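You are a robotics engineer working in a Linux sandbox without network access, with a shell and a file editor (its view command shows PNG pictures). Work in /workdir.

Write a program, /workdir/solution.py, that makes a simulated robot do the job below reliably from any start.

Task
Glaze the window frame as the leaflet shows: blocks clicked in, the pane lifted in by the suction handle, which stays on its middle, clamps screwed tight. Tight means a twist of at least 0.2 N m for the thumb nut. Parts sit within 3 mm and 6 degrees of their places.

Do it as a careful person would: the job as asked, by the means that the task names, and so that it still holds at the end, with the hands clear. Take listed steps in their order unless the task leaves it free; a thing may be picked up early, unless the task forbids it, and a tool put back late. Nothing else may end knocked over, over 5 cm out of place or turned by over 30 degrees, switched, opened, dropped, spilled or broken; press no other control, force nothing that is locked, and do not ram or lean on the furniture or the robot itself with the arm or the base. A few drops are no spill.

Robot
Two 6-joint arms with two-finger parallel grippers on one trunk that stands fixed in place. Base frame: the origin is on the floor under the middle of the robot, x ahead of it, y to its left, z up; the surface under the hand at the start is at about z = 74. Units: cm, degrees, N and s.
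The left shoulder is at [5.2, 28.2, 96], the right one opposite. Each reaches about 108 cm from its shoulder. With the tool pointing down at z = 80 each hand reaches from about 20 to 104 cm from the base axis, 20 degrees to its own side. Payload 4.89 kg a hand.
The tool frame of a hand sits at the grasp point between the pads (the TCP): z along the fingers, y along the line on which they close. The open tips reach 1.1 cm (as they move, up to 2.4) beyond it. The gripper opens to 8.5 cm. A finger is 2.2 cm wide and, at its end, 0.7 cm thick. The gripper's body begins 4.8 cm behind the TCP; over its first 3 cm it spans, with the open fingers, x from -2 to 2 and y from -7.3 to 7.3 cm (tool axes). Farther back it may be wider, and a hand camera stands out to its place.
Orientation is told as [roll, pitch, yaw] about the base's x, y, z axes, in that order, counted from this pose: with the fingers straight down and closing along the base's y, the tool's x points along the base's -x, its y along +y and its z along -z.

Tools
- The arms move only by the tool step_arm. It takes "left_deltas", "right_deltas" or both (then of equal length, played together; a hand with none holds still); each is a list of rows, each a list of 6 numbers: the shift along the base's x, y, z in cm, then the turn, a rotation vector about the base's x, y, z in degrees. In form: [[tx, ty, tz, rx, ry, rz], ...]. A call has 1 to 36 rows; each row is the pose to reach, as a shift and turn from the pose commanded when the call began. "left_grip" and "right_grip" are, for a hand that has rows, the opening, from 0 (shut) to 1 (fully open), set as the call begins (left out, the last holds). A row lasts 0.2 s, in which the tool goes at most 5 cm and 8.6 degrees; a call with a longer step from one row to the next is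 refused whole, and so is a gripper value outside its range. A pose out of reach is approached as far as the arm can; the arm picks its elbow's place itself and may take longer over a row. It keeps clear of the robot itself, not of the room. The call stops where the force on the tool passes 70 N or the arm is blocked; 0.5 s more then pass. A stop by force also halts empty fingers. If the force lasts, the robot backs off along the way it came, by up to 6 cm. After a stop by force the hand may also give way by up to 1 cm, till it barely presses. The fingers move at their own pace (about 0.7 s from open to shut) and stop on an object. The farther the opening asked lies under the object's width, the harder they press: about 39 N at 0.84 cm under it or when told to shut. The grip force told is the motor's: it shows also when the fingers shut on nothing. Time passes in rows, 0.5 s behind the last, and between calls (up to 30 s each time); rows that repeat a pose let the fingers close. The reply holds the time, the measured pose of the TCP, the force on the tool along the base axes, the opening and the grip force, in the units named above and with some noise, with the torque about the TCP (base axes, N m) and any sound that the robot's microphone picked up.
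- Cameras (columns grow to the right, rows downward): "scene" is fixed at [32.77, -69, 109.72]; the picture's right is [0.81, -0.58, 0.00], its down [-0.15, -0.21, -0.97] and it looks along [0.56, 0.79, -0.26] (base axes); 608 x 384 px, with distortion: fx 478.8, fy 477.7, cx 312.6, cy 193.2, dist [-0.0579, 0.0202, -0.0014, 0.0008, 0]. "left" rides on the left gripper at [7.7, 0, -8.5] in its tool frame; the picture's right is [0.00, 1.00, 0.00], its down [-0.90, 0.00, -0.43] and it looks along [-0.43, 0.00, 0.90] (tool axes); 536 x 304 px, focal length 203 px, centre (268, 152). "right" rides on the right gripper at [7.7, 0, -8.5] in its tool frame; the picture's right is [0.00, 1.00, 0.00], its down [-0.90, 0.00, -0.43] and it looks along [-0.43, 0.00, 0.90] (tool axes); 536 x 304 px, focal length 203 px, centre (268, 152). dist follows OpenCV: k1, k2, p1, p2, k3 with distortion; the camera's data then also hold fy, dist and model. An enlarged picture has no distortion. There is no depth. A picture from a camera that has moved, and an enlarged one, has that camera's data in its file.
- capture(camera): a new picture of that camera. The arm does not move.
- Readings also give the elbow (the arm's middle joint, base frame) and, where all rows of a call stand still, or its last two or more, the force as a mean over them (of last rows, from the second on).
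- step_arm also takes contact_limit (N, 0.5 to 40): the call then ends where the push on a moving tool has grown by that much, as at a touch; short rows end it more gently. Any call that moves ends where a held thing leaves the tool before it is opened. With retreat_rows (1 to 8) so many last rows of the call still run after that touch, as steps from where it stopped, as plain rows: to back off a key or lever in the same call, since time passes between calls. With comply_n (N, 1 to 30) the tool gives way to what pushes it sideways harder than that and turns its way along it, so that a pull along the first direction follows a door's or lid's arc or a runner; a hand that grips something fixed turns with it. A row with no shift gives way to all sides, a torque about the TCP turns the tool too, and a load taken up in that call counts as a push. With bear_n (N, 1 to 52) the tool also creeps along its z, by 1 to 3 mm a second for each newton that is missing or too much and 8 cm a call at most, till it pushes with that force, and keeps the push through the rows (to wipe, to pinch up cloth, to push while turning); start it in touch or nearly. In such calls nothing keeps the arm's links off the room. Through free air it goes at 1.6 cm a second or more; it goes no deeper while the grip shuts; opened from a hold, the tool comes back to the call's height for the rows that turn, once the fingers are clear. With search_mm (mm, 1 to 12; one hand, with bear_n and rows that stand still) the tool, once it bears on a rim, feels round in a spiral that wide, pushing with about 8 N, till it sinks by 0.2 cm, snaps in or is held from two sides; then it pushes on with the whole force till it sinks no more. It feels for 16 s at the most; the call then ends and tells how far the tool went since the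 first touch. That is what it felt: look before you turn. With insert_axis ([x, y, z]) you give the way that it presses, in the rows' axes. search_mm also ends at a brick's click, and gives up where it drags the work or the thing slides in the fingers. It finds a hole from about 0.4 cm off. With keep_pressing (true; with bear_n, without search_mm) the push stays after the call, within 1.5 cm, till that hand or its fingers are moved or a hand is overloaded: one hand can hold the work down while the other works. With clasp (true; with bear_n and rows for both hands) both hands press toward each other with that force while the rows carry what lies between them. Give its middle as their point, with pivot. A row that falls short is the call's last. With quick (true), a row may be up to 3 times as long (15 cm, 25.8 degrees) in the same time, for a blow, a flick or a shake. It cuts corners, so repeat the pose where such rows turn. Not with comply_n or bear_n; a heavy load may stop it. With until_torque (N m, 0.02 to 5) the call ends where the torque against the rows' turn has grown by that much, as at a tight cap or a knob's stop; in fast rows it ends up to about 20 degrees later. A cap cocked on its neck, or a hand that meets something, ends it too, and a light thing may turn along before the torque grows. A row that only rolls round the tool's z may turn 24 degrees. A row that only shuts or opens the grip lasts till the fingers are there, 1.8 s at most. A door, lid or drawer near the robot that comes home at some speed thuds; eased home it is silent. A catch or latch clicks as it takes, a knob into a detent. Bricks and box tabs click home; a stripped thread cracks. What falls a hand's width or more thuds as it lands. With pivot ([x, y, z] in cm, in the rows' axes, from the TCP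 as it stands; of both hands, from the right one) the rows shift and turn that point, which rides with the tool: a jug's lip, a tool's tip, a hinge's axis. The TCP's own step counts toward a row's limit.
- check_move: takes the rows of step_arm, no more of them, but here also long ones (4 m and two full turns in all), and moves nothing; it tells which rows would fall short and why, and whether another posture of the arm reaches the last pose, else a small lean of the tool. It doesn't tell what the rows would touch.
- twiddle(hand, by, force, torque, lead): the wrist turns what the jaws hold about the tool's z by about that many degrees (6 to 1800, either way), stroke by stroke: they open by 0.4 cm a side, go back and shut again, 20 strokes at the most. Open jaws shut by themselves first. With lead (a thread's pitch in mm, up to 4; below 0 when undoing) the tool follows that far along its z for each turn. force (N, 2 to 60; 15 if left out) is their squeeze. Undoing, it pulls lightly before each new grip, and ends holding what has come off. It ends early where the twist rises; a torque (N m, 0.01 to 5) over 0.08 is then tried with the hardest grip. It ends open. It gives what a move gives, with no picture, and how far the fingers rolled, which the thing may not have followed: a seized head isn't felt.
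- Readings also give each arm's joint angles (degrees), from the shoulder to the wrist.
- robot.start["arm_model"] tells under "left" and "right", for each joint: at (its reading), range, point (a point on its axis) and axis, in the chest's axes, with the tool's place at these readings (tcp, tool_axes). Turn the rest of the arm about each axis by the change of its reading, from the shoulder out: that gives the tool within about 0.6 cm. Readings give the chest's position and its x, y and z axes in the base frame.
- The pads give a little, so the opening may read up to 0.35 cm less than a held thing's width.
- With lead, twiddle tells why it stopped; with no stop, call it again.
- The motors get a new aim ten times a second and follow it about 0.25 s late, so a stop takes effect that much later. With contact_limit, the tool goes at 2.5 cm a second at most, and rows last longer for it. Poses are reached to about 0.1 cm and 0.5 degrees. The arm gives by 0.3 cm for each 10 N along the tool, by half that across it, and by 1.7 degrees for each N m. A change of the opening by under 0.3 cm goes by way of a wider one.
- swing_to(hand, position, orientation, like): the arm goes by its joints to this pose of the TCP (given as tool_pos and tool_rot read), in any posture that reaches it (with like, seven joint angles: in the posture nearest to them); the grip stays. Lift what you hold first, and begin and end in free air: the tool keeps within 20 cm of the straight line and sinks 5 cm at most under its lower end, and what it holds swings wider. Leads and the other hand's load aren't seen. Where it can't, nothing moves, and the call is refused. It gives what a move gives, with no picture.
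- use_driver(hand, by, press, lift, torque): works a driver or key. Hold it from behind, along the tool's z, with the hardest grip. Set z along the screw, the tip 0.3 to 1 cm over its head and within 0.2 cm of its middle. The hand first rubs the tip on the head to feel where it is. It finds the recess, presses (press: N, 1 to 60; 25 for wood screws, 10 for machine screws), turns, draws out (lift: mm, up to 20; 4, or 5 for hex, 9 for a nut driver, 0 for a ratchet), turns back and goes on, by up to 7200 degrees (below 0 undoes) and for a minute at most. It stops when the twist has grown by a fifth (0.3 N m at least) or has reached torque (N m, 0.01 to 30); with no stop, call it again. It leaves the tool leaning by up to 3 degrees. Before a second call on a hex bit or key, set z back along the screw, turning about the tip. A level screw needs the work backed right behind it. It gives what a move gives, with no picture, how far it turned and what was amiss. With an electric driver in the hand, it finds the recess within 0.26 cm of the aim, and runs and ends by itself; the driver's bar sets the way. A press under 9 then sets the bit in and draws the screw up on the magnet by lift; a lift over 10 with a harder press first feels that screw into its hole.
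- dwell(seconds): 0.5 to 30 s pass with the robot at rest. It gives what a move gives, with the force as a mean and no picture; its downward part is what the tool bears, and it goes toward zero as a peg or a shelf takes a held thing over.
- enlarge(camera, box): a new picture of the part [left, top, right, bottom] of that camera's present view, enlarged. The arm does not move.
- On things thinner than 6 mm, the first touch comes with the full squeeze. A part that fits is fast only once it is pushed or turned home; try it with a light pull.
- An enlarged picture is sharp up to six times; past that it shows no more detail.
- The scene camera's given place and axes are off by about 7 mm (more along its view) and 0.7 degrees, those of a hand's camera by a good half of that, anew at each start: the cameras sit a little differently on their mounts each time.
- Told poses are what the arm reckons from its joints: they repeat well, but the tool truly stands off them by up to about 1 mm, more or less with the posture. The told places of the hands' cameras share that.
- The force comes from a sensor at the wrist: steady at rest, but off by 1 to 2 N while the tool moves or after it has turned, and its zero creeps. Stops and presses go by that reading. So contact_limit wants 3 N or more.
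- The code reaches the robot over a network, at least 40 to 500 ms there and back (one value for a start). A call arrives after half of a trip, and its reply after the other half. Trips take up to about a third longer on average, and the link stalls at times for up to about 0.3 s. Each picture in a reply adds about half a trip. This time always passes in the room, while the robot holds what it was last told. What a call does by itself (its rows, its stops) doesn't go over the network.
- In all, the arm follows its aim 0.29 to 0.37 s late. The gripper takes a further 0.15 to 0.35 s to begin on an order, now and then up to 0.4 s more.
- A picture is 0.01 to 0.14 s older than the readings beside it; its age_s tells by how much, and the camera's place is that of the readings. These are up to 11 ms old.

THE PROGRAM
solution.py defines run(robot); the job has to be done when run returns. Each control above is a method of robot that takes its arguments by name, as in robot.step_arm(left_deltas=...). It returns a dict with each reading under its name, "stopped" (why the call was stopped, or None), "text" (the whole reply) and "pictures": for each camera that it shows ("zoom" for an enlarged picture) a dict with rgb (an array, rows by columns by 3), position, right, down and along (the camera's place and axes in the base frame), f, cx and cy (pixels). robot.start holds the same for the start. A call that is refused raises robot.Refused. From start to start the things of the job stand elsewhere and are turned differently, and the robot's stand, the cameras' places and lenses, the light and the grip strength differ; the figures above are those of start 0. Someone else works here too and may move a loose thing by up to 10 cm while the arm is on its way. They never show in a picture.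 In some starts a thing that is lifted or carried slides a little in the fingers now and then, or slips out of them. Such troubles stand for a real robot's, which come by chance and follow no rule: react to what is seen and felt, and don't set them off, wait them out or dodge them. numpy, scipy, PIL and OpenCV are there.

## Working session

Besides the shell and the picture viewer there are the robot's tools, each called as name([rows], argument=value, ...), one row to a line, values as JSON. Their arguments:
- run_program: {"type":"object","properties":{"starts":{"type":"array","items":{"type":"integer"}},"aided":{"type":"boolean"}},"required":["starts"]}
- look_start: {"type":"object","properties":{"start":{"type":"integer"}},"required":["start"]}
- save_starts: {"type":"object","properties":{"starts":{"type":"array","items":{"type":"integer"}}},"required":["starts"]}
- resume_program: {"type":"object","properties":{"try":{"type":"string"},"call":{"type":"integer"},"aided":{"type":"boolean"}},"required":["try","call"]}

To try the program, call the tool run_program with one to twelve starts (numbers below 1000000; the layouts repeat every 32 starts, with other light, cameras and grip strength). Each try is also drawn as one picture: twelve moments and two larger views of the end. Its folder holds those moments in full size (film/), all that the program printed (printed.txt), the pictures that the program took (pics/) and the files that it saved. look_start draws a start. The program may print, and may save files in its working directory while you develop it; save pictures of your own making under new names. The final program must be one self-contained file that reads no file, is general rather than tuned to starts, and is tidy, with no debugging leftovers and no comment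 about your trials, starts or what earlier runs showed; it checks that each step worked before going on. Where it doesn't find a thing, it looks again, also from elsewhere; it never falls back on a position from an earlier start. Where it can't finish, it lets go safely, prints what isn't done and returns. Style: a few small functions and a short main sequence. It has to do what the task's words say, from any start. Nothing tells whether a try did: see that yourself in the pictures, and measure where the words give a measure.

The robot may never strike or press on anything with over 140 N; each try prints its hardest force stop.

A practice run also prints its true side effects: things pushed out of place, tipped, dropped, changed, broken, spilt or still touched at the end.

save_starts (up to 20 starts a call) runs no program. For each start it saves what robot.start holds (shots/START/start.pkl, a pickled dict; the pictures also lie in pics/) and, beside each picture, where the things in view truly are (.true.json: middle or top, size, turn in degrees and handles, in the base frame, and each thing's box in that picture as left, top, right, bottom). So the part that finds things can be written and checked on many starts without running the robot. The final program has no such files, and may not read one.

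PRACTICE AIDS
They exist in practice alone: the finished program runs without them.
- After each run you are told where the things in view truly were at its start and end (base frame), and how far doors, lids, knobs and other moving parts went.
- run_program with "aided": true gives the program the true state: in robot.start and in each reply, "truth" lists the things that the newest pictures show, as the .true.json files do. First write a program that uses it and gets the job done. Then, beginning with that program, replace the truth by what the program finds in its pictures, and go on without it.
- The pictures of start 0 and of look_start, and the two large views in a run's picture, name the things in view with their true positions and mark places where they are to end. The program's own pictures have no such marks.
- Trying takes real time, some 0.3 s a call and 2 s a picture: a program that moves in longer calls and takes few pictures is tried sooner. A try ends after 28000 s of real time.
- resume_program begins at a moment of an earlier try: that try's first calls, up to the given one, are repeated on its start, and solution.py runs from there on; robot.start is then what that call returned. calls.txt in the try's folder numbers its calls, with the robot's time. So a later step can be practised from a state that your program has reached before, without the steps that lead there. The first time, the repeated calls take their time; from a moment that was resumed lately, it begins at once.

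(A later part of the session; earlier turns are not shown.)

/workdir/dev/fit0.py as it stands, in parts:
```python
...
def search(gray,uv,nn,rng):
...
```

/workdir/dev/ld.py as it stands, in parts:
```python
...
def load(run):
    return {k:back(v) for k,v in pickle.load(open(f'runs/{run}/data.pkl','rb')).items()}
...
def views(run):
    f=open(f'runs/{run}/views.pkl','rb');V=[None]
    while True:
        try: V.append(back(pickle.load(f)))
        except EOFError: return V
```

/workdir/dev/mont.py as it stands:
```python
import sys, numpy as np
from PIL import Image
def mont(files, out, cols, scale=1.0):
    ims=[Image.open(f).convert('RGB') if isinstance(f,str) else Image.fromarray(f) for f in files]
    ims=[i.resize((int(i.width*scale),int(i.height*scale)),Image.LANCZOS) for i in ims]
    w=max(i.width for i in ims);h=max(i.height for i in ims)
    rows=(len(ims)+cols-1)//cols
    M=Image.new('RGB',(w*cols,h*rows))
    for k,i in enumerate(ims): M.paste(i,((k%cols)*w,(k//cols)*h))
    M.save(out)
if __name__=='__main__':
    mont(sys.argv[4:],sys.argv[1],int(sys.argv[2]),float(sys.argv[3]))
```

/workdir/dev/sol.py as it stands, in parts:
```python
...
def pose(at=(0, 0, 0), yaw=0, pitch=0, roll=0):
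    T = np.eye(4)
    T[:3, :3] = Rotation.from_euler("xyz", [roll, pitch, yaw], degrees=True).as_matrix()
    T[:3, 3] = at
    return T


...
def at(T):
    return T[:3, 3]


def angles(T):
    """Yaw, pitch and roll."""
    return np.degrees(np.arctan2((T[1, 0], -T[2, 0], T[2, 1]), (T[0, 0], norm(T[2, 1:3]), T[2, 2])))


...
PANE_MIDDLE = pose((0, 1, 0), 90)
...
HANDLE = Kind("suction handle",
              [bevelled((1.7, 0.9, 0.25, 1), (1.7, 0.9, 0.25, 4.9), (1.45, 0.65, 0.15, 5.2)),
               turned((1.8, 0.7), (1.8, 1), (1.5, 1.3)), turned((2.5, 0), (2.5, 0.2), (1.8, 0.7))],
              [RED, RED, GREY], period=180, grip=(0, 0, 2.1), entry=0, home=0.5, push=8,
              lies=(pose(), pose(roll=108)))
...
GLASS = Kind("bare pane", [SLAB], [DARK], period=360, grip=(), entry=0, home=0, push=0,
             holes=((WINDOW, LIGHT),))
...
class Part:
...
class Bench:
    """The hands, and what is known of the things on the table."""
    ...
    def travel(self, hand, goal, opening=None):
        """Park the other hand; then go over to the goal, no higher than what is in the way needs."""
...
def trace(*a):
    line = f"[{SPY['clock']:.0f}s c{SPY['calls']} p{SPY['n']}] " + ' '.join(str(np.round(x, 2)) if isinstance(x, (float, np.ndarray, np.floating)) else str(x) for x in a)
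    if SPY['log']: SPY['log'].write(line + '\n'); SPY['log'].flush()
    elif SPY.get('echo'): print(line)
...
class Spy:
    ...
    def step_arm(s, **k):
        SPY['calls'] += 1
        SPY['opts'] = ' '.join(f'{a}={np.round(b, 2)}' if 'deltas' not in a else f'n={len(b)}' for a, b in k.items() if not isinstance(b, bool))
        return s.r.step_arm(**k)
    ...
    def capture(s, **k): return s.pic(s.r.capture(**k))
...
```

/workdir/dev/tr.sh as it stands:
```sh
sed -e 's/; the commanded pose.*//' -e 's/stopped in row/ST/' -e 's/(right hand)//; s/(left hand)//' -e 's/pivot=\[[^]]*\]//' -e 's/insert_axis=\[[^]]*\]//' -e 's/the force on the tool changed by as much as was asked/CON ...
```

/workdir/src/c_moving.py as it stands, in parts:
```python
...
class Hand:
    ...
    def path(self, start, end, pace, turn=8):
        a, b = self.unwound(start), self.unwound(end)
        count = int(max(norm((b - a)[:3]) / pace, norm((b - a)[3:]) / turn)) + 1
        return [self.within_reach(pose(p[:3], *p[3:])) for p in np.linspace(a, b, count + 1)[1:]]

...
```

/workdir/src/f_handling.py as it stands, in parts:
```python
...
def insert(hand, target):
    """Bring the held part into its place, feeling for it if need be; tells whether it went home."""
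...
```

```bash
cd /workdir && cat > solution.py <<'EOF'
import numpy as np
def run(robot):
    def go(rows, **k):
        r = robot.step_arm(left_deltas=rows, **k)
        print(r['left_tool_pos'], r['left_tool_rot'], r['left_contact_force'], r['left_ft_torque'], r['left_width'], r.get('stopped'), r.get('heard'), r['left_joint angles'] if 'left_joint angles' in r else '', r.get('left_elbow'))
    for i in range(3): go([[0,0,.3,0,0,0]])
    robot.capture(camera='left')
    for i in range(8):
        go([[.86,.51,0,0,0,.35]])
        if i%3==2: robot.capture(camera='left')
    robot.capture(camera='scene')
EOF
cat > tmp/t.py <<'EOF'
import sys;sys.path.insert(0,'dev')
from ld import *
V=views('019_start99');print(V[40].hand)
class R: start=pickle.load(open('shots/3/start.pkl','rb'))
b=Bench(R);b.frame=pose((85.5,-5,77.67));b.stand=pose((89.2,26.4,78.9));b.leaflet=pose((108,0,74))
p=Part(HANDLE,pose((67.77,14.78,73.87),-98.36));b.parts=[Part(GLASS,b.stand@PANE_MIDDLE),p]
h=b.left;h.pose=pose((67.78,14.89,78.38),-98.6,-.3,-.2);h.aim=pose((67.77,14.78,78.38),-98.36);h.width=1.8;h.part=p;h.held=inv(h.aim)@p.pose
b.right.pose=b.right.parking
h.step=lambda poses,**k:[print(at(T),angles(T)) for T in poses] and None
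b.travel(h,pose((89.2,27.4,80.1),-90)@inv(h.held))
EOF
python3 tmp/t.py
```

```text
[[-0.151  0.988 -0.    67.8  ]
 [-0.988 -0.151 -0.002 14.69 ]
 [-0.002 -0.     1.    81.84 ]
 [ 0.     0.     0.     1.   ]]
[67.78  14.89  79.296] [-98.6  -0.3  -0.2]
[67.78  14.89  79.296] [-98.6  -0.3  -0.2]
[69.727 16.027 79.513] [-97.818  -0.273  -0.182]
[71.675 17.165 80.079] [-97.036  -0.245  -0.164]
[73.622 18.302 80.645] [-96.255  -0.218  -0.145]
[75.569 19.439 81.212] [-95.473  -0.191  -0.127]
[76.543 20.008 82.764] [-95.082  -0.177  -0.118]
[77.516 20.576 84.317] [-94.691  -0.164  -0.109]
[79.464 21.714 84.317] [-93.909  -0.136  -0.091]
[81.411 22.851 84.317] [-93.127  -0.109  -0.073]
[83.358 23.988 84.317] [-92.345  -0.082  -0.055]
[85.305 25.125 84.317] [-91.564  -0.055  -0.036]
[87.253 26.263 84.61 ] [-90.782  -0.027  -0.018]
[89.2  27.4  84.61] [-90.  -0.   0.]
[89.2  27.4  84.61] [-90.  -0.   0.]
[89.2  27.4  84.61] [-90.  -0.   0.]
[89.2  27.4  84.61] [-90.  -0.   0.]
```

resume_program(try="019_start99", call=98, aided=true)

```text
start 99: the program ran to its end; ended at 215 s after 15 calls; force stops 0; side effects: sw tool is still touched; picture: runs/020_start99/film.png
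truly, at the start (base frame, cm): black-edged pane middle [89.5, 26.3, 78.7], turned -90.0 degrees; suction handle middle [67.8, 14.8, 76.6], turned -98.0 degrees; glass clamp middle [99.0, -32.7, 74.6], turned 16.0 degrees; glass clamp middle [83.2, -47.6, 74.6], turned 91.0 degrees; glass clamp middle [106.4, -35.1, 74.6], turned 43.0 degrees; glass clamp middle [85.3, -59.3, 74.6], turned 31.0 degrees; setting block middle [88.5, -34.1, 74.8], turned 150.0 degrees; thumb nut middle [70.1, -31.9, 74.8], turned 123.0 degrees; setting block middle [81.0, -25.2, 74.8], turned 24.0 degrees; thumb nut middle [76.9, -50.0, 74.8], turned 108.0 degrees; setting block middle [83.2, -32.7, 74.8], turned 47.0 degrees; thumb nut middle [90.0, -47.8, 74.8], turned -133.0 degrees; setting block middle [85.4, -38.6, 74.8], turned -28.0 degrees; thumb nut middle [92.1, -26.1, 74.8], turned -11.0 degrees
truly, at the end (base frame, cm): black-edged pane middle [89.5, 26.3, 78.7], turned -90.0 degrees; suction handle middle [74.7, 18.9, 77.5], turned -96.0 degrees; glass clamp middle [99.0, -32.7, 74.6], turned 16.0 degrees; glass clamp middle [83.2, -47.6, 74.6], turned 91.0 degrees; glass clamp middle [106.4, -35.1, 74.6], turned 43.0 degrees; setting block middle [79.8, -10.0, 77.9], turned 90.0 degrees; thumb nut middle [70.1, -31.9, 74.8], turned 123.0 degrees; setting block middle [91.2, -8.0, 77.9], turned 90.0 degrees; thumb nut middle [76.9, -50.0, 74.8], turned 108.0 degrees; setting block middle [91.2, 0.6, 77.9], turned 90.0 degrees; thumb nut middle [90.0, -47.8, 74.8], turned -133.0 degrees; setting block middle [79.8, 0.6, 77.9], turned -89.0 degrees; thumb nut middle [92.1, -26.1, 74.8], turned -11.0 degrees; leaflet middle [114.0, 5.4, 87.3], turned -78.0 degrees
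[67.78, 14.86, 78.37] [-0.2, -0.3, -98.6] [1.2, -0.6, -8.4] [0.0, 0.0, 0.04] 1.8 None None [12.1, 39.4, 0.0, 92.5, 131.8, 89.7, -86.5] [32.19, 35.59, 128.8]
[67.78, 14.86, 78.37] [-0.2, -0.3, -98.6] [1.1, -1.1, -17.5] [0.01, -0.01, 0.04] 1.8 None None [12.1, 39.4, 0.0, 92.6, 131.8, 89.7, -86.4] [32.19, 35.59, 128.8]
[67.78, 14.86, 78.37] [-0.2, -0.3, -98.6] [1.5, -1.0, -27.1] [-0.03, 0.06, 0.05] 1.8 None None [12.1, 39.4, 0.0, 92.6, 131.8, 89.7, -86.4] [32.2, 35.61, 128.9]
[67.9, 14.91, 78.45] [-1.7, -1.0, -98.4] [-20.8, -10.5, -20.9] [-0.34, 0.75, -0.05] 1.8 None None [11.8, 39.8, 0.0, 91.1, 129.4, 88.9, -86.6] [32.49, 35.71, 128.61]
[69.42, 15.87, 79.24] [-0.1, -0.2, -97.9] [-0.1, -0.4, -0.5] [0.03, -0.01, 0.0] 1.8 None None [11.1, 39.9, 0.0, 90.1, 129.9, 89.8, -86.8] [32.61, 36.11, 128.62]
[70.33, 16.42, 79.23] [-0.1, -0.2, -97.3] [0.2, -0.8, -1.0] [0.12, 0.0, 0.01] 1.8 None None [10.4, 40.5, 0.0, 88.9, 129.3, 89.8, -86.9] [33.0, 36.3, 128.31]
[71.19, 16.88, 79.29] [-0.1, -0.2, -96.9] [0.5, -0.5, 0.0] [0.06, 0.06, 0.0] 1.8 None None [9.9, 41.2, 0.0, 87.5, 128.6, 89.8, -86.9] [33.4, 36.5, 128.0]
[72.02, 17.4, 79.26] [-0.1, -0.2, -96.9] [0.3, -0.5, -0.8] [0.05, 0.04, 0.01] 1.8 None None [9.4, 41.8, 0.0, 86.2, 128.0, 89.8, -87.5] [33.79, 36.7, 127.7]
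[72.97, 17.89, 79.3] [-0.1, -0.2, -96.3] [0.2, -0.4, -1.0] [0.03, 0.03, 0.01] 1.8 None None [8.9, 42.6, 0.0, 84.8, 127.3, 89.8, -87.5] [34.29, 36.91, 127.32]
[73.79, 18.42, 79.27] [-0.1, -0.2, -95.9] [0.2, -0.8, -0.4] [0.1, 0.03, 0.01] 1.8 None None [8.4, 43.3, 0.0, 83.5, 126.7, 89.8, -87.5] [34.69, 37.11, 127.0]
[74.64, 18.94, 79.3] [-0.1, -0.2, -95.9] [0.3, -0.8, -1.1] [0.09, 0.04, 0.01] 1.8 None None [7.8, 43.9, 0.0, 82.2, 126.0, 89.8, -88.1] [35.09, 37.29, 126.61]
```

```bash
cd /workdir && cat > solution.py <<'EOF'
import numpy as np
def run(robot):
    def go(rows, **k):
        r = robot.step_arm(left_deltas=rows, **k)
        print(r['clock'], r['left_tool_pos'], r['left_tool_rot'], r['left_contact_force'], r['left_ft_torque'], r['left_width'], r.get('stopped'), r.get('heard'))
    for i in range(7): go([[0,0,.3,0,0,0]])
EOF
for s in 96 97 98 101 102 103 104 107 109 110; do echo -n "$s "; sh dev/tr.sh 019_start$s | grep -A16 'PLAN suction' | grep 'grip=0.0' | head -1 | cut -c1-130; done
```

```text
96 [185s c98 p40]   . l [68.37,34.81,78.79] [0.2,0.7,-7.1] F [0.1,0.2,0.7] T [-0.03,0.0,0.01] w 1.8 24.0 n=1 left_grip=0.0 
97 [184s c100 p41]   . l [63.95,28.13,78.9] [-7.0,-2.8,64.6] F [0.4,-0.2,0.4] T [0.02,0.04,-0.01] w 1.8 40.8 n=1 left_grip=0.0 
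98 [321s c163 p66]   . l [68.67,17.68,78.57] [0.0,0.0,62.7] F [-0.7,0.3,0.8] T [-0.02,-0.09,0.0] w 1.79 36.0 n=1 left_grip=0.0 
101 [232s c121 p55]   . l [70.67,32.5,78.61] [2.2,2.9,-84.3] F [0.2,0.5,0.6] T [-0.08,0.01,0.0] w 1.81 44.1 n=1 left_grip=0.0 
102 [241s c153 p74]   . l [66.04,6.32,78.54] [0.2,-0.3,3.8] F [-0.4,-0.1,-0.2] T [0.03,-0.04,0.02] w 1.79 37.2 n=1 left_grip=0.0 
103 [564s c239 p101]   . l [63.91,19.4,78.47] [-0.4,0.1,-47.3] F [-0.6,0.0,0.2] T [-0.01,-0.09,0.0] w 1.8 42.9 n=1 left_grip=0.0 
104 [171s c98 p40]   . l [72.88,19.33,78.86] [0.0,1.1,-74.8] F [0.2,0.4,-0.4] T [-0.04,0.01,0.02] w 1.8 26.5 n=1 left_grip=0.0 
107 [169s c100 p40]   . l [61.34,13.84,78.6] [0.3,-0.2,-101.2] F [-0.9,0.3,0.4] T [-0.04,-0.09,0.0] w 1.8 32.4 n=1 left_grip=0.0 
109 [218s c99 p41]   . l [67.79,19.54,78.81] [-0.2,0.4,64.7] F [-0.2,-0.1,0.4] T [0.0,0.0,-0.01] w 1.8 35.8 n=1 left_grip=0.0 
110 [317s c161 p66]   . l [65.07,26.24,78.85] [0.1,0.5,54.0] F [0.2,-0.1,0.8] T [0.01,-0.01,0.01] w 1.8 39.9 n=1 left_grip=0.0 
```

resume_program(try="019_start99", call=98)

```text
start 99: the program ran to its end; ended at 208 s after 7 calls; force stops 0; side effects: sw tool is still touched; picture: runs/021_start99/film.png
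truly, at the start (base frame, cm): black-edged pane middle [89.5, 26.3, 78.7], turned -90.0 degrees; suction handle middle [67.8, 14.8, 76.6], turned -98.0 degrees; glass clamp middle [99.0, -32.7, 74.6], turned 16.0 degrees; glass clamp middle [83.2, -47.6, 74.6], turned 91.0 degrees; glass clamp middle [106.4, -35.1, 74.6], turned 43.0 degrees; glass clamp middle [85.3, -59.3, 74.6], turned 31.0 degrees; setting block middle [88.5, -34.1, 74.8], turned 150.0 degrees; thumb nut middle [70.1, -31.9, 74.8], turned 123.0 degrees; setting block middle [81.0, -25.2, 74.8], turned 24.0 degrees; thumb nut middle [76.9, -50.0, 74.8], turned 108.0 degrees; setting block middle [83.2, -32.7, 74.8], turned 47.0 degrees; thumb nut middle [90.0, -47.8, 74.8], turned -133.0 degrees; setting block middle [85.4, -38.6, 74.8], turned -28.0 degrees; thumb nut middle [92.1, -26.1, 74.8], turned -11.0 degrees
truly, at the end (base frame, cm): black-edged pane middle [89.5, 26.3, 78.7], turned -90.0 degrees; suction handle middle [67.8, 14.7, 78.7], turned -99.0 degrees; glass clamp middle [99.0, -32.7, 74.6], turned 16.0 degrees; glass clamp middle [83.2, -47.6, 74.6], turned 91.0 degrees; glass clamp middle [106.4, -35.1, 74.6], turned 43.0 degrees; glass clamp middle [85.3, -59.3, 74.6], turned 31.0 degrees; setting block middle [79.8, -10.0, 77.9], turned 90.0 degrees; thumb nut middle [70.1, -31.9, 74.8], turned 123.0 degrees; setting block middle [91.2, -8.0, 77.9], turned 90.0 degrees; thumb nut middle [76.9, -50.0, 74.8], turned 108.0 degrees; setting block middle [91.2, 0.6, 77.9], turned 90.0 degrees; thumb nut middle [90.0, -47.8, 74.8], turned -133.0 degrees; setting block middle [79.8, 0.6, 77.9], turned -89.0 degrees; thumb nut middle [92.1, -26.1, 74.8], turned -11.0 degrees
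199.4 [67.78, 14.86, 78.37] [-0.2, -0.3, -98.6] [1.2, -0.6, -8.4] [0.0, 0.0, 0.04] 1.8 None None
200.6 [67.78, 14.86, 78.37] [-0.2, -0.3, -98.6] [1.1, -1.1, -17.5] [0.01, -0.01, 0.04] 1.8 None None
201.8 [67.78, 14.86, 78.37] [-0.2, -0.3, -98.6] [1.5, -1.0, -27.1] [-0.03, 0.06, 0.05] 1.8 None None
203.8 [67.67, 14.81, 79.54] [-0.1, -0.3, -98.7] [0.0, -0.3, -0.5] [0.04, 0.0, 0.01] 1.8 None None
205.9 [67.78, 14.78, 79.89] [-0.2, -0.3, -98.7] [-0.2, -0.2, -0.4] [0.01, -0.02, 0.0] 1.8 None None
207.1 [67.78, 14.8, 80.2] [-0.2, -0.3, -98.7] [0.2, -0.1, -0.5] [0.01, 0.03, 0.01] 1.8 None None
208.2 [67.77, 14.79, 80.5] [-0.1, -0.3, -98.7] [0.1, -0.6, -0.5] [0.08, 0.0, 0.0] 1.8 None None
```

resume_program(try="019_start107", call=100)

```text
start 107: the program ran to its end; ended at 176 s after 7 calls; force stops 0; side effects: sw tool is still touched; picture: runs/022_start107/film.png
truly, at the start (base frame, cm): black-edged pane middle [84.5, 26.3, 78.7], turned -90.0 degrees; suction handle middle [61.3, 13.8, 76.6], turned 79.0 degrees; glass clamp middle [91.6, -23.9, 74.6], turned 73.0 degrees; glass clamp middle [86.8, -37.8, 74.6], turned 8.0 degrees; glass clamp middle [97.3, -45.0, 74.6], turned 178.0 degrees; glass clamp middle [81.2, -48.4, 74.6], turned -123.0 degrees; setting block middle [79.0, -25.6, 74.8], turned -103.0 degrees; thumb nut middle [68.8, -37.6, 74.8], turned 50.0 degrees; setting block middle [75.4, -24.3, 74.8], turned 80.0 degrees; thumb nut middle [63.3, -4.3, 74.8], turned -127.0 degrees; setting block middle [70.4, -30.5, 74.8], turned 179.0 degrees; thumb nut middle [62.8, -17.9, 74.8], turned 128.0 degrees; setting block middle [89.7, -29.4, 74.8], turned 116.0 degrees; thumb nut middle [78.0, -41.4, 74.8], turned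 163.0 degrees
truly, at the end (base frame, cm): black-edged pane middle [84.5, 26.3, 78.7], turned -90.0 degrees; suction handle middle [61.3, 13.8, 78.7], turned 79.0 degrees; glass clamp middle [91.6, -23.9, 74.6], turned 73.0 degrees; glass clamp middle [86.8, -37.8, 74.6], turned 8.0 degrees; glass clamp middle [97.3, -45.0, 74.6], turned 178.0 degrees; glass clamp middle [81.2, -48.4, 74.6], turned -123.0 degrees; setting block middle [86.2, 0.6, 77.9], turned -90.0 degrees; thumb nut middle [68.8, -37.6, 74.8], turned 50.0 degrees; setting block middle [74.8, -10.0, 77.9], turned 90.0 degrees; thumb nut middle [63.3, -4.3, 74.8], turned -127.0 degrees; setting block middle [86.2, -8.0, 77.9], turned -90.0 degrees; thumb nut middle [62.8, -17.9, 74.8], turned 128.0 degrees; setting block middle [74.8, 0.6, 77.9], turned 90.0 degrees; thumb nut middle [78.0, -41.4, 74.8], turned 163.0 degrees
170.2 [61.35, 13.84, 78.8] [0.3, -0.2, -101.2] [-0.5, 0.5, -0.4] [-0.07, -0.06, -0.02] 1.8 None None
171.1 [61.35, 13.86, 79.1] [0.3, -0.2, -101.2] [-0.2, 0.7, -0.7] [-0.1, -0.02, -0.01] 1.8 None None
172.0 [61.33, 13.85, 79.41] [0.3, -0.2, -101.2] [0.1, 0.1, -0.9] [-0.01, 0.01, -0.02] 1.8 None None
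172.9 [61.31, 13.85, 79.77] [0.3, -0.2, -101.2] [-0.5, 0.7, -1.4] [-0.09, -0.08, -0.02] 1.8 None None
173.8 [61.33, 13.84, 80.08] [0.3, -0.2, -101.2] [-0.5, 0.5, -1.1] [-0.08, -0.06, -0.02] 1.8 None None
174.8 [61.33, 13.85, 80.35] [0.3, -0.2, -101.2] [-0.2, -0.4, -0.4] [0.05, -0.04, -0.02] 1.8 None None
175.7 [61.32, 13.85, 80.67] [0.3, -0.2, -101.2] [-0.7, 0.3, -1.0] [-0.05, -0.1, -0.01] 1.8 None None
```

resume_program(try="019_start102", call=153)

```text
start 102: the program ran to its end; ended at 247 s after 7 calls; force stops 0; side effects: sw tool is still touched; picture: runs/023_start102/film.png
truly, at the start (base frame, cm): black-edged pane middle [89.5, 21.3, 78.7], turned -90.0 degrees; suction handle middle [66.1, 6.3, 76.6], turned -176.0 degrees; glass clamp middle [100.7, -30.0, 74.6], turned 3.0 degrees; glass clamp middle [98.3, -38.9, 74.6], turned -34.0 degrees; glass clamp middle [83.7, -42.6, 74.6], turned 147.0 degrees; glass clamp middle [92.1, -51.0, 74.6], turned -78.0 degrees; setting block middle [84.6, -32.3, 74.8], turned 65.0 degrees; thumb nut middle [89.1, -35.2, 74.8], turned 23.0 degrees; setting block middle [68.4, -26.2, 74.8], turned 0.0 degrees; thumb nut middle [71.2, -50.8, 74.8], turned -41.0 degrees; setting block middle [71.2, -38.7, 74.8], turned -91.0 degrees; thumb nut middle [69.3, -30.3, 74.8], turned -26.0 degrees; setting block middle [76.7, -35.9, 74.8], turned -38.0 degrees; thumb nut middle [101.6, -56.5, 74.8], turned -152.0 degrees
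truly, at the end (base frame, cm): black-edged pane middle [89.5, 21.3, 78.7], turned -90.0 degrees; suction handle middle [66.1, 6.4, 78.7], turned -176.0 degrees; glass clamp middle [98.3, -38.9, 74.6], turned -34.0 degrees; glass clamp middle [83.7, -42.6, 74.6], turned 147.0 degrees; glass clamp middle [92.1, -51.0, 74.6], turned -78.0 degrees; setting block middle [79.8, -15.0, 77.9], turned 90.0 degrees; thumb nut middle [89.1, -35.2, 74.8], turned 23.0 degrees; setting block middle [91.2, -13.0, 77.9], turned 91.0 degrees; thumb nut middle [71.2, -50.8, 74.8], turned -41.0 degrees; setting block middle [91.2, -4.4, 77.9], turned -90.0 degrees; thumb nut middle [69.3, -30.3, 74.8], turned -26.0 degrees; setting block middle [79.8, -4.4, 77.9], turned -90.0 degrees; thumb nut middle [101.6, -56.5, 74.8], turned -152.0 degrees
241.7 [66.03, 6.33, 78.82] [0.2, -0.3, 3.8] [-0.8, -0.1, -1.1] [0.03, -0.14, 0.01] 1.79 None None
242.5 [66.02, 6.35, 79.12] [0.2, -0.3, 3.8] [-0.2, -0.4, -1.3] [0.07, -0.03, 0.0] 1.79 None None
243.4 [66.02, 6.34, 79.43] [0.2, -0.3, 3.8] [-0.5, -0.7, -0.6] [0.09, -0.09, 0.01] 1.79 None None
244.3 [66.01, 6.33, 79.72] [0.2, -0.3, 3.8] [0.3, -0.1, -0.8] [0.02, 0.02, 0.01] 1.79 None None
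245.1 [66.01, 6.35, 80.02] [0.2, -0.3, 3.8] [0.0, -0.2, -1.1] [0.03, -0.01, 0.0] 1.79 None None
246.0 [66.02, 6.36, 80.3] [0.2, -0.3, 3.8] [-0.7, -0.1, -0.9] [0.02, -0.12, 0.01] 1.79 None None
246.8 [66.03, 6.36, 80.67] [0.2, -0.3, 3.8] [-0.8, -0.6, -1.0] [0.08, -0.14, 0.01] 1.79 None None
```

```bash
cd /workdir && for f in runs/0[01]*/trace.txt; do awk -v f=$f '/PLAN/{p=$5" "$6; n++} /  \. .*left the tool/{print f, p, "plan#"n, $1, $5,$6,$7,$8, gensub(/.* n=([0-9]+).*row ([0-9]+).*/,"row \\2 of \\1",1)}' $f; done 2>/dev/null | head -50; python3 - <<'EOF'
import glob,re
for f in sorted(glob.glob('/workdir/runs/0[01]*/trace.txt')):
    n=0;p=''
    for l in open(f):
        if 'PLAN' in l: p=' '.join(l.split()[4:6])
        if re.search(r'grip=0\.0 ',l) and ' n=1 ' in l: n+=1; last=l
        if '  . ' in l and 'left the tool' in l:
            print(f.split('/')[-2],p,'grasp#',n,l.split('] [')[0][:60],re.findall(r' n=\d+|row \d+|heard: \w+',l))
EOF
grep -h 'not where it was' runs/01[2349]*/printed.txt | sort | uniq -c
```

```text
runs/013_start3/trace.txt thumb nut plan#13 [764s r [94.8, -0.07, 87.83] row 5 of 25
runs/014_start10/trace.txt setting block plan#1 [95s r [75.65, -10.57, 83.88] row 16 of 24
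runs/014_start3/trace.txt glass clamp plan#10 [330s r [65.21, -4.85, 81.49] row 27 of 27
runs/014_start4/trace.txt setting block plan#1 [133s l [86.1, 5.61, 82.7] row 21 of 21
runs/014_start7/trace.txt thumb nut plan#14 [973s r [75.74, -37.47, 85.17] row 10 of 32
runs/017_start32/trace.txt glass clamp plan#5 [186s r [83.87, -8.13, 82.43] row 11 of 21
runs/017_start39/trace.txt glass clamp plan#4 [193s r [89.06, -18.18, 78.82] row 11 of 28
runs/017_start42/trace.txt glass clamp plan#4 [135s r [88.41, 4.94, 84.11] row 10 of 23
runs/017_start44/trace.txt glass clamp plan#4 [228s r [88.97, -21.64, 78.69] row 10 of 29
runs/018_start65/trace.txt thumb nut plan#32 [1013s r [73.55, -20.58, 77.2] row 1 of 1
runs/018_start65/trace.txt thumb nut plan#35 [1132s r [73.94, -13.38, 82.69] row 4 of 36
runs/018_start66/trace.txt glass clamp plan#11 [495s r [90.07, -25.92, 79.75] row 12 of 33
runs/018_start69/trace.txt setting block plan#9 [346s r [76.99, -4.62, 83.41] row 11 of 18
runs/019_start102/trace.txt setting block plan#4 [163s r [78.12, -21.82, 83.24] row 11 of 21
runs/019_start99/trace.txt glass clamp plan#12 [410s r [92.5, -24.59, 79.45] row 11 of 29
013_start3 thumb nut grasp# 47 [764s c324 p62]   . r [94.8, -0.07, 87.83 [' n=25', 'row 5']
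014_start10 setting block grasp# 1 [95s c55 p29]   . r [75.65, -10.57, 83.88 [' n=24', 'row 16']
014_start3 glass clamp grasp# 9 [330s c162 p64]   . r [65.21, -4.85, 81.49 [' n=27', 'row 27']
014_start4 setting block grasp# 1 [133s c72 p37]   . l [86.1, 5.61, 82.7 [' n=21', 'row 21']
014_start7 thumb nut grasp# 59 [973s c391 p69]   . r [75.74, -37.47, 85.17 [' n=32', 'row 10']
017_start32 glass clamp grasp# 5 [186s c103 p42]   . r [83.87, -8.13, 82.43 [' n=21', 'row 11']
017_start39 glass clamp grasp# 6 [193s c109 p45]   . r [89.06, -18.18, 78.82 [' n=28', 'row 11']
017_start42 glass clamp grasp# 3 [135s c86 p41]   . r [88.41, 4.94, 84.11 [' n=23', 'row 10']
017_start44 glass clamp grasp# 7 [228s c125 p48]   . r [88.97, -21.64, 78.69 [' n=29', 'row 10']
018_start65 thumb nut grasp# 42 [1013s c556 p207]   . r [73.55, -20.58, 77.2 [' n=1', 'row 1']
018_start65 thumb nut grasp# 46 [1132s c607 p222]   . r [73.94, -13.38, 82.69 [' n=36', 'row 4']
018_start66 glass clamp grasp# 14 [495s c221 p95]   . r [90.07, -25.92, 79.75 [' n=33', 'row 12']
018_start69 setting block grasp# 11 [346s c179 p77]   . r [76.99, -4.62, 83.41 [' n=18', 'row 11']
019_start102 setting block grasp# 3 [163s c104 p52]   . r [78.12, -21.82, 83.24 [' n=21', 'row 11']
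019_start99 glass clamp grasp# 12 [410s c191 p71]   . r [92.5, -24.59, 79.45 [' n=29', 'row 11']
     12 Beginning this step anew: the glass clamp is not where it was
     18 Beginning this step anew: the pane is not where it was
      8 Beginning this step anew: the setting block is not where it was
      1 Beginning this step anew: the suction handle is not where it was
```

```bash
cd /workdir && python3 - <<'EOF'
import glob,re,numpy as np
np.set_printoptions(precision=2,suppress=True,linewidth=200)
def nums(l): return [np.array(eval(x)) for x in re.findall(r'\[[-\d., ]+\]',l)[:4]]
for f in sorted(glob.glob('/workdir/runs/019*/trace.txt')):
    L=[l for l in open(f) if '  . ' in l]
    for z,a,b in zip(L,L[1:],L[2:]):
        if 'snap' in a and 'contact_limit=12' in a:
            Z,A,B=nums(z),nums(a),nums(b)
            print(f.split('/')[-2][9:],'POP' if 'pop' in b else '   ','dpos',B[0]-A[0],'drot',B[1]-A[1],'dF',A[2]-B[2],'dT',A[3]-B[3],'yaw before',round(Z[1][2]-A[1][2],1),re.findall(r' w [\d.]+ ([\d.]+)',a))
EOF
```

```text
101     dpos [0.1  0.07 0.02] drot [-0.4 -0.3  0. ] dF [ 1.1 -0.7  1.3] dT [0.05 0.12 0.05] yaw before 0.0 ['43.8']
101     dpos [0.   0.01 0.  ] drot [0.  0.  0.1] dF [-0.3  0.6  1.5] dT [-0.03  0.01  0.01] yaw before 0.1 ['43.9']
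101     dpos [0. 0. 0.] drot [0.  0.1 0. ] dF [-0.1  0.4  1. ] dT [-0.04  0.01  0.02] yaw before 0.0 ['43.6']
101     dpos [ 0.07 -0.08 -0.01] drot [ 0.  -0.1  0. ] dF [-0.4  0.1  0.7] dT [ 0.05 -0.11 -0.01] yaw before 0.5 ['43.8']
102     dpos [0.   0.01 0.  ] drot [0. 0. 0.] dF [-0.3 -0.3  0.6] dT [ 0.01 -0.01  0.02] yaw before 0.1 ['37.0']
102     dpos [0. 0. 0.] drot [0. 0. 0.] dF [-0.1 -0.5  0.7] dT [0.07 0.01 0.02] yaw before 0.0 ['36.8']
102     dpos [-0.08 -0.04 -0.04] drot [0. 0. 0.] dF [0.  0.4 1. ] dT [-0.05 -0.04 -0.05] yaw before 0.1 ['36.4']
103 POP dpos [0.01 0.01 0.  ] drot [0.  0.  0.2] dF [-0.5  0.2  0.5] dT [-0.05 -0.05 -0.11] yaw before -0.3 ['43.0']
103     dpos [ 0.09 -0.04  0.  ] drot [-0.5  0.2  0. ] dF [-0.8  0.6  1.7] dT [-0.07  0.03  0.02] yaw before 0.0 ['42.4']
103     dpos [0. 0. 0.] drot [0. 0. 0.] dF [0.2 0.  0.8] dT [ 0.01 -0.02 -0.02] yaw before 0.0 ['42.4']
103     dpos [-0.03 -0.06 -0.02] drot [-0.5  0.2  0. ] dF [0.6 0.1 1.3] dT [ 0.09 -0.08 -0.07] yaw before 0.1 ['42.9']
103     dpos [0. 0. 0.] drot [0. 0. 0.] dF [-0.1  0.1  0.9] dT [ 0.01 -0.08  0.05] yaw before -0.1 ['42.6']
104     dpos [0. 0. 0.] drot [0. 0. 0.] dF [-0.3 -0.2  1.1] dT [-0.04 -0.01  0.05] yaw before 0.0 ['26.7']
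104     dpos [0. 0. 0.] drot [0. 0. 0.] dF [-0.3 -0.8  1. ] dT [ 0.05 -0.07  0.11] yaw before 0.2 ['26.4']
104     dpos [0. 0. 0.] drot [-0.1  0.   0. ] dF [-0.2 -0.1  0.3] dT [ 0.06 -0.05  0.02] yaw before -0.1 ['26.5']
104     dpos [-0.11 -0.09  0.03] drot [0.  0.5 0. ] dF [ 0.2 -0.2  0.8] dT [ 0.03 -0.06  0.  ] yaw before 0.1 ['26.5']
105     dpos [-0.01  0.   -0.05] drot [0.4 0.3 0. ] dF [ 0.4 -0.2  0.7] dT [ 0.03 -0.02  0.02] yaw before 0.0 ['30.6']
105     dpos [-0.06  0.07  0.04] drot [0. 0. 0.] dF [-1.   0.   1.3] dT [ 0.   -0.04  0.01] yaw before 0.1 ['30.8']
105     dpos [0. 0. 0.] drot [-0.1  0.   0. ] dF [ 0.2 -0.9  0.3] dT [ 0.11 -0.01  0.01] yaw before 0.0 ['31.0']
105 POP dpos [0. 0. 0.] drot [0.  0.  0.5] dF [-0.2 -0.5  1.3] dT [ 0.06  0.   -0.04] yaw before 0.0 ['30.8']
107     dpos [ 0.09 -0.06 -0.01] drot [0. 0. 0.] dF [-0.3  0.2  1.8] dT [ 0.03 -0.02 -0.01] yaw before 0.0 ['33.3']
107     dpos [ 0.    0.   -0.01] drot [0. 0. 0.] dF [ 0.5 -0.5  1. ] dT [ 0.09  0.06 -0.03] yaw before 0.1 ['33.1']
107     dpos [0.03 0.03 0.  ] drot [ 0.  -0.1  0. ] dF [0.  0.4 1.2] dT [-0.02  0.    0.05] yaw before -0.1 ['33.0']
109     dpos [ 0.    0.   -0.01] drot [0. 0. 0.] dF [-0.5  0.2  1.5] dT [-0.02 -0.08 -0.01] yaw before 0.1 ['35.6']
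109     dpos [0. 0. 0.] drot [0. 0. 0.] dF [ 0.1 -0.2  1. ] dT [ 0.01  0.03 -0.02] yaw before 0.0 ['36.0']
109     dpos [ 0.08 -0.06 -0.02] drot [0. 0. 0.] dF [-0.1 -0.6  0.9] dT [0.19 0.   0.  ] yaw before 0.0 ['36.0']
109     dpos [ 0.01 -0.01  0.  ] drot [-0.3 -0.5  0. ] dF [-0.1  0.2  0.9] dT [-0.01  0.06 -0.02] yaw before 0.1 ['35.6']
110 POP dpos [0. 0. 0.] drot [0.  0.  0.5] dF [ 1.2  0.  -0.1] dT [ 0.03  0.13 -0.02] yaw before 0.0 ['39.8']
110     dpos [-0.04 -0.05 -0.01] drot [0. 0. 0.] dF [ 0.5 -0.3  1.3] dT [0.09 0.03 0.03] yaw before 0.0 ['39.8']
110     dpos [ 0.01 -0.01  0.  ] drot [0. 0. 0.] dF [-1.2 -0.6  1.1] dT [ 0.03 -0.05 -0.01] yaw before 0.5 ['40.3']
110     dpos [0. 0. 0.] drot [0. 0. 0.] dF [-0.1 -1.1  0.2] dT [0.14 0.   0.  ] yaw before 0.0 ['40.3']
110     dpos [0. 0. 0.] drot [0. 0. 0.] dF [ 0.1 -0.3  0.6] dT [-0.06  0.02  0.  ] yaw before 0.1 ['39.5']
96     dpos [0.   0.01 0.01] drot [ 0.1  0.  -0.1] dF [-0.3  0.   0.6] dT [ 0.   -0.06  0.04] yaw before -0.1 ['23.8']
96     dpos [ 0.12  0.03 -0.04] drot [0.4 0.3 0. ] dF [ 0.  -0.2  1.3] dT [-0.03 -0.01  0.05] yaw before -0.1 ['23.4']
96     dpos [0. 0. 0.] drot [0. 0. 0.] dF [-0.8 -0.5  1.1] dT [ 0.01 -0.06  0.01] yaw before 0.0 ['24.1']
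96     dpos [0. 0. 0.] drot [0. 0. 0.] dF [-0.6  0.   1. ] dT [-0.02 -0.07 -0.04] yaw before 0.1 ['23.9']
97     dpos [-0.01  0.01 -0.02] drot [-0.3  0.   0. ] dF [-0.2 -0.1  0.6] dT [0.   0.01 0.  ] yaw before 0.0 ['40.7']
97     dpos [0. 0. 0.] drot [0. 0. 0.] dF [ 0.  -0.1  1. ] dT [ 0.05 -0.04 -0.01] yaw before 0.0 ['40.4']
97     dpos [0.   0.01 0.  ] drot [0. 0. 0.] dF [ 0.3 -0.3  0.9] dT [ 0.1   0.   -0.01] yaw before 0.0 ['40.9']
97     dpos [0. 0. 0.] drot [0.2 0.  0. ] dF [-0.2  0.1  1.3] dT [-0.04 -0.03  0.03] yaw before -0.1 ['40.8']
98     dpos [0. 0. 0.] drot [0. 0. 0.] dF [0.2 0.5 1.4] dT [-0.06 -0.01 -0.03] yaw before 0.0 ['35.7']
98     dpos [-0.08  0.03  0.01] drot [0.  0.  0.5] dF [-0.3 -1.3  1.3] dT [ 0.15 -0.03  0.03] yaw before 0.0 ['35.7']
98     dpos [-0.08  0.02 -0.02] drot [0. 0. 0.] dF [-0.9  0.1  0.7] dT [-0.04 -0.1   0.02] yaw before 0.0 ['36.3']
98 POP dpos [0. 0. 0.] drot [-0.1  0.  -0.6] dF [0.1 0.  1. ] dT [ 0.01 -0.04  0.02] yaw before -0.1 ['35.9']
98     dpos [0. 0. 0.] drot [ 0.  -0.1  0. ] dF [ 0.  -0.3  1.1] dT [0.04 0.04 0.04] yaw before 0.0 ['35.7']
99     dpos [ 0.    0.   -0.01] drot [0. 0. 0.] dF [ 0.2  0.6 12.2] dT [ 0.01  0.05 -0.01] yaw before 0.0 ['43.1']
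99     dpos [-0.08  0.04 -0.04] drot [0. 0. 0.] dF [ 0.  -0.1  1. ] dT [-0.02 -0.05  0.02] yaw before 0.0 ['42.6']
99     dpos [0. 0. 0.] drot [0. 0. 0.] dF [-0.3  0.1  0.4] dT [-0.02 -0.1   0.02] yaw before 0.0 ['42.7']
99     dpos [0. 0. 0.] drot [ 0.  -0.1  0. ] dF [0.1 0.  0.8] dT [ 0.11 -0.03  0.02] yaw before -0.1 ['42.2']
```

```bash
cd /workdir && cat > solution.py <<'EOF'
import numpy as np
def run(robot):
    def go(rows, **k):
        r = robot.step_arm(left_deltas=rows, **k)
        print(r['clock'], r['left_tool_pos'], r['left_tool_rot'], r['left_contact_force'], r['left_ft_torque'], r['left_width'], r.get('stopped'), r.get('heard'))
    a = np.radians(-98.6); x = np.array([np.cos(a), np.sin(a), 0]); y = np.array([-np.sin(a), np.cos(a), 0])
    for i in range(6): go([[0,0,.1,*(x*1.0)]], pivot=list(-2.5*y+[0,0,-4.4]))
EOF
```

```text
(no output)
```

resume_program(try="019_start99", call=98)

```text
start 99: the program ran to its end; ended at 205 s after 6 calls; force stops 0; side effects: sw tool is still touched; picture: runs/024_start99/film.png
truly, at the start (base frame, cm): black-edged pane middle [89.5, 26.3, 78.7], turned -90.0 degrees; suction handle middle [67.8, 14.8, 76.6], turned -98.0 degrees; glass clamp middle [99.0, -32.7, 74.6], turned 16.0 degrees; glass clamp middle [83.2, -47.6, 74.6], turned 91.0 degrees; glass clamp middle [106.4, -35.1, 74.6], turned 43.0 degrees; glass clamp middle [85.3, -59.3, 74.6], turned 31.0 degrees; setting block middle [88.5, -34.1, 74.8], turned 150.0 degrees; thumb nut middle [70.1, -31.9, 74.8], turned 123.0 degrees; setting block middle [81.0, -25.2, 74.8], turned 24.0 degrees; thumb nut middle [76.9, -50.0, 74.8], turned 108.0 degrees; setting block middle [83.2, -32.7, 74.8], turned 47.0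 degrees; thumb nut middle [90.0, -47.8, 74.8], turned -133.0 degrees; setting block middle [85.4, -38.6, 74.8], turned -28.0 degrees; thumb nut middle [92.1, -26.1, 74.8], turned -11.0 degrees
truly, at the end (base frame, cm): black-edged pane middle [89.5, 26.3, 78.7], turned -90.0 degrees; suction handle middle [67.6, 14.8, 76.8], turned -98.0 degrees; glass clamp middle [99.0, -32.7, 74.6], turned 16.0 degrees; glass clamp middle [83.2, -47.6, 74.6], turned 91.0 degrees; glass clamp middle [106.4, -35.1, 74.6], turned 43.0 degrees; glass clamp middle [85.3, -59.3, 74.6], turned 31.0 degrees; setting block middle [79.8, -10.0, 77.9], turned 90.0 degrees; thumb nut middle [70.1, -31.9, 74.8], turned 123.0 degrees; setting block middle [91.2, -8.0, 77.9], turned 90.0 degrees; thumb nut middle [76.9, -50.0, 74.8], turned 108.0 degrees; setting block middle [91.2, 0.6, 77.9], turned 90.0 degrees; thumb nut middle [90.0, -47.8, 74.8], turned -133.0 degrees; setting block middle [79.8, 0.6, 77.9], turned -89.0 degrees; thumb nut middle [92.1, -26.1, 74.8], turned -11.0 degrees
199.4 [67.69, 14.88, 78.43] [0.7, -0.4, -98.6] [0.4, -0.2, -3.0] [0.04, 0.18, 0.02] 1.8 None None
200.6 [67.6, 14.85, 78.46] [1.7, 0.1, -98.6] [0.9, 1.4, -8.0] [0.1, 0.23, 0.02] 1.8 None None
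201.8 [67.56, 14.87, 78.48] [2.4, -0.1, -98.5] [0.2, -0.3, -10.4] [0.06, 0.27, 0.02] 1.8 None None
202.9 [67.49, 14.91, 78.53] [3.4, -0.5, -98.5] [0.5, -2.0, -15.2] [0.01, 0.14, 0.01] 1.8 None None
204.1 [67.44, 14.89, 78.55] [4.2, -0.1, -98.5] [0.6, -0.7, -16.1] [0.19, 0.61, 0.03] 1.8 None None
205.2 [67.38, 14.91, 78.58] [5.3, -0.1, -98.4] [3.0, -0.6, -19.1] [0.09, 0.86, 0.02] 1.8 None None
```

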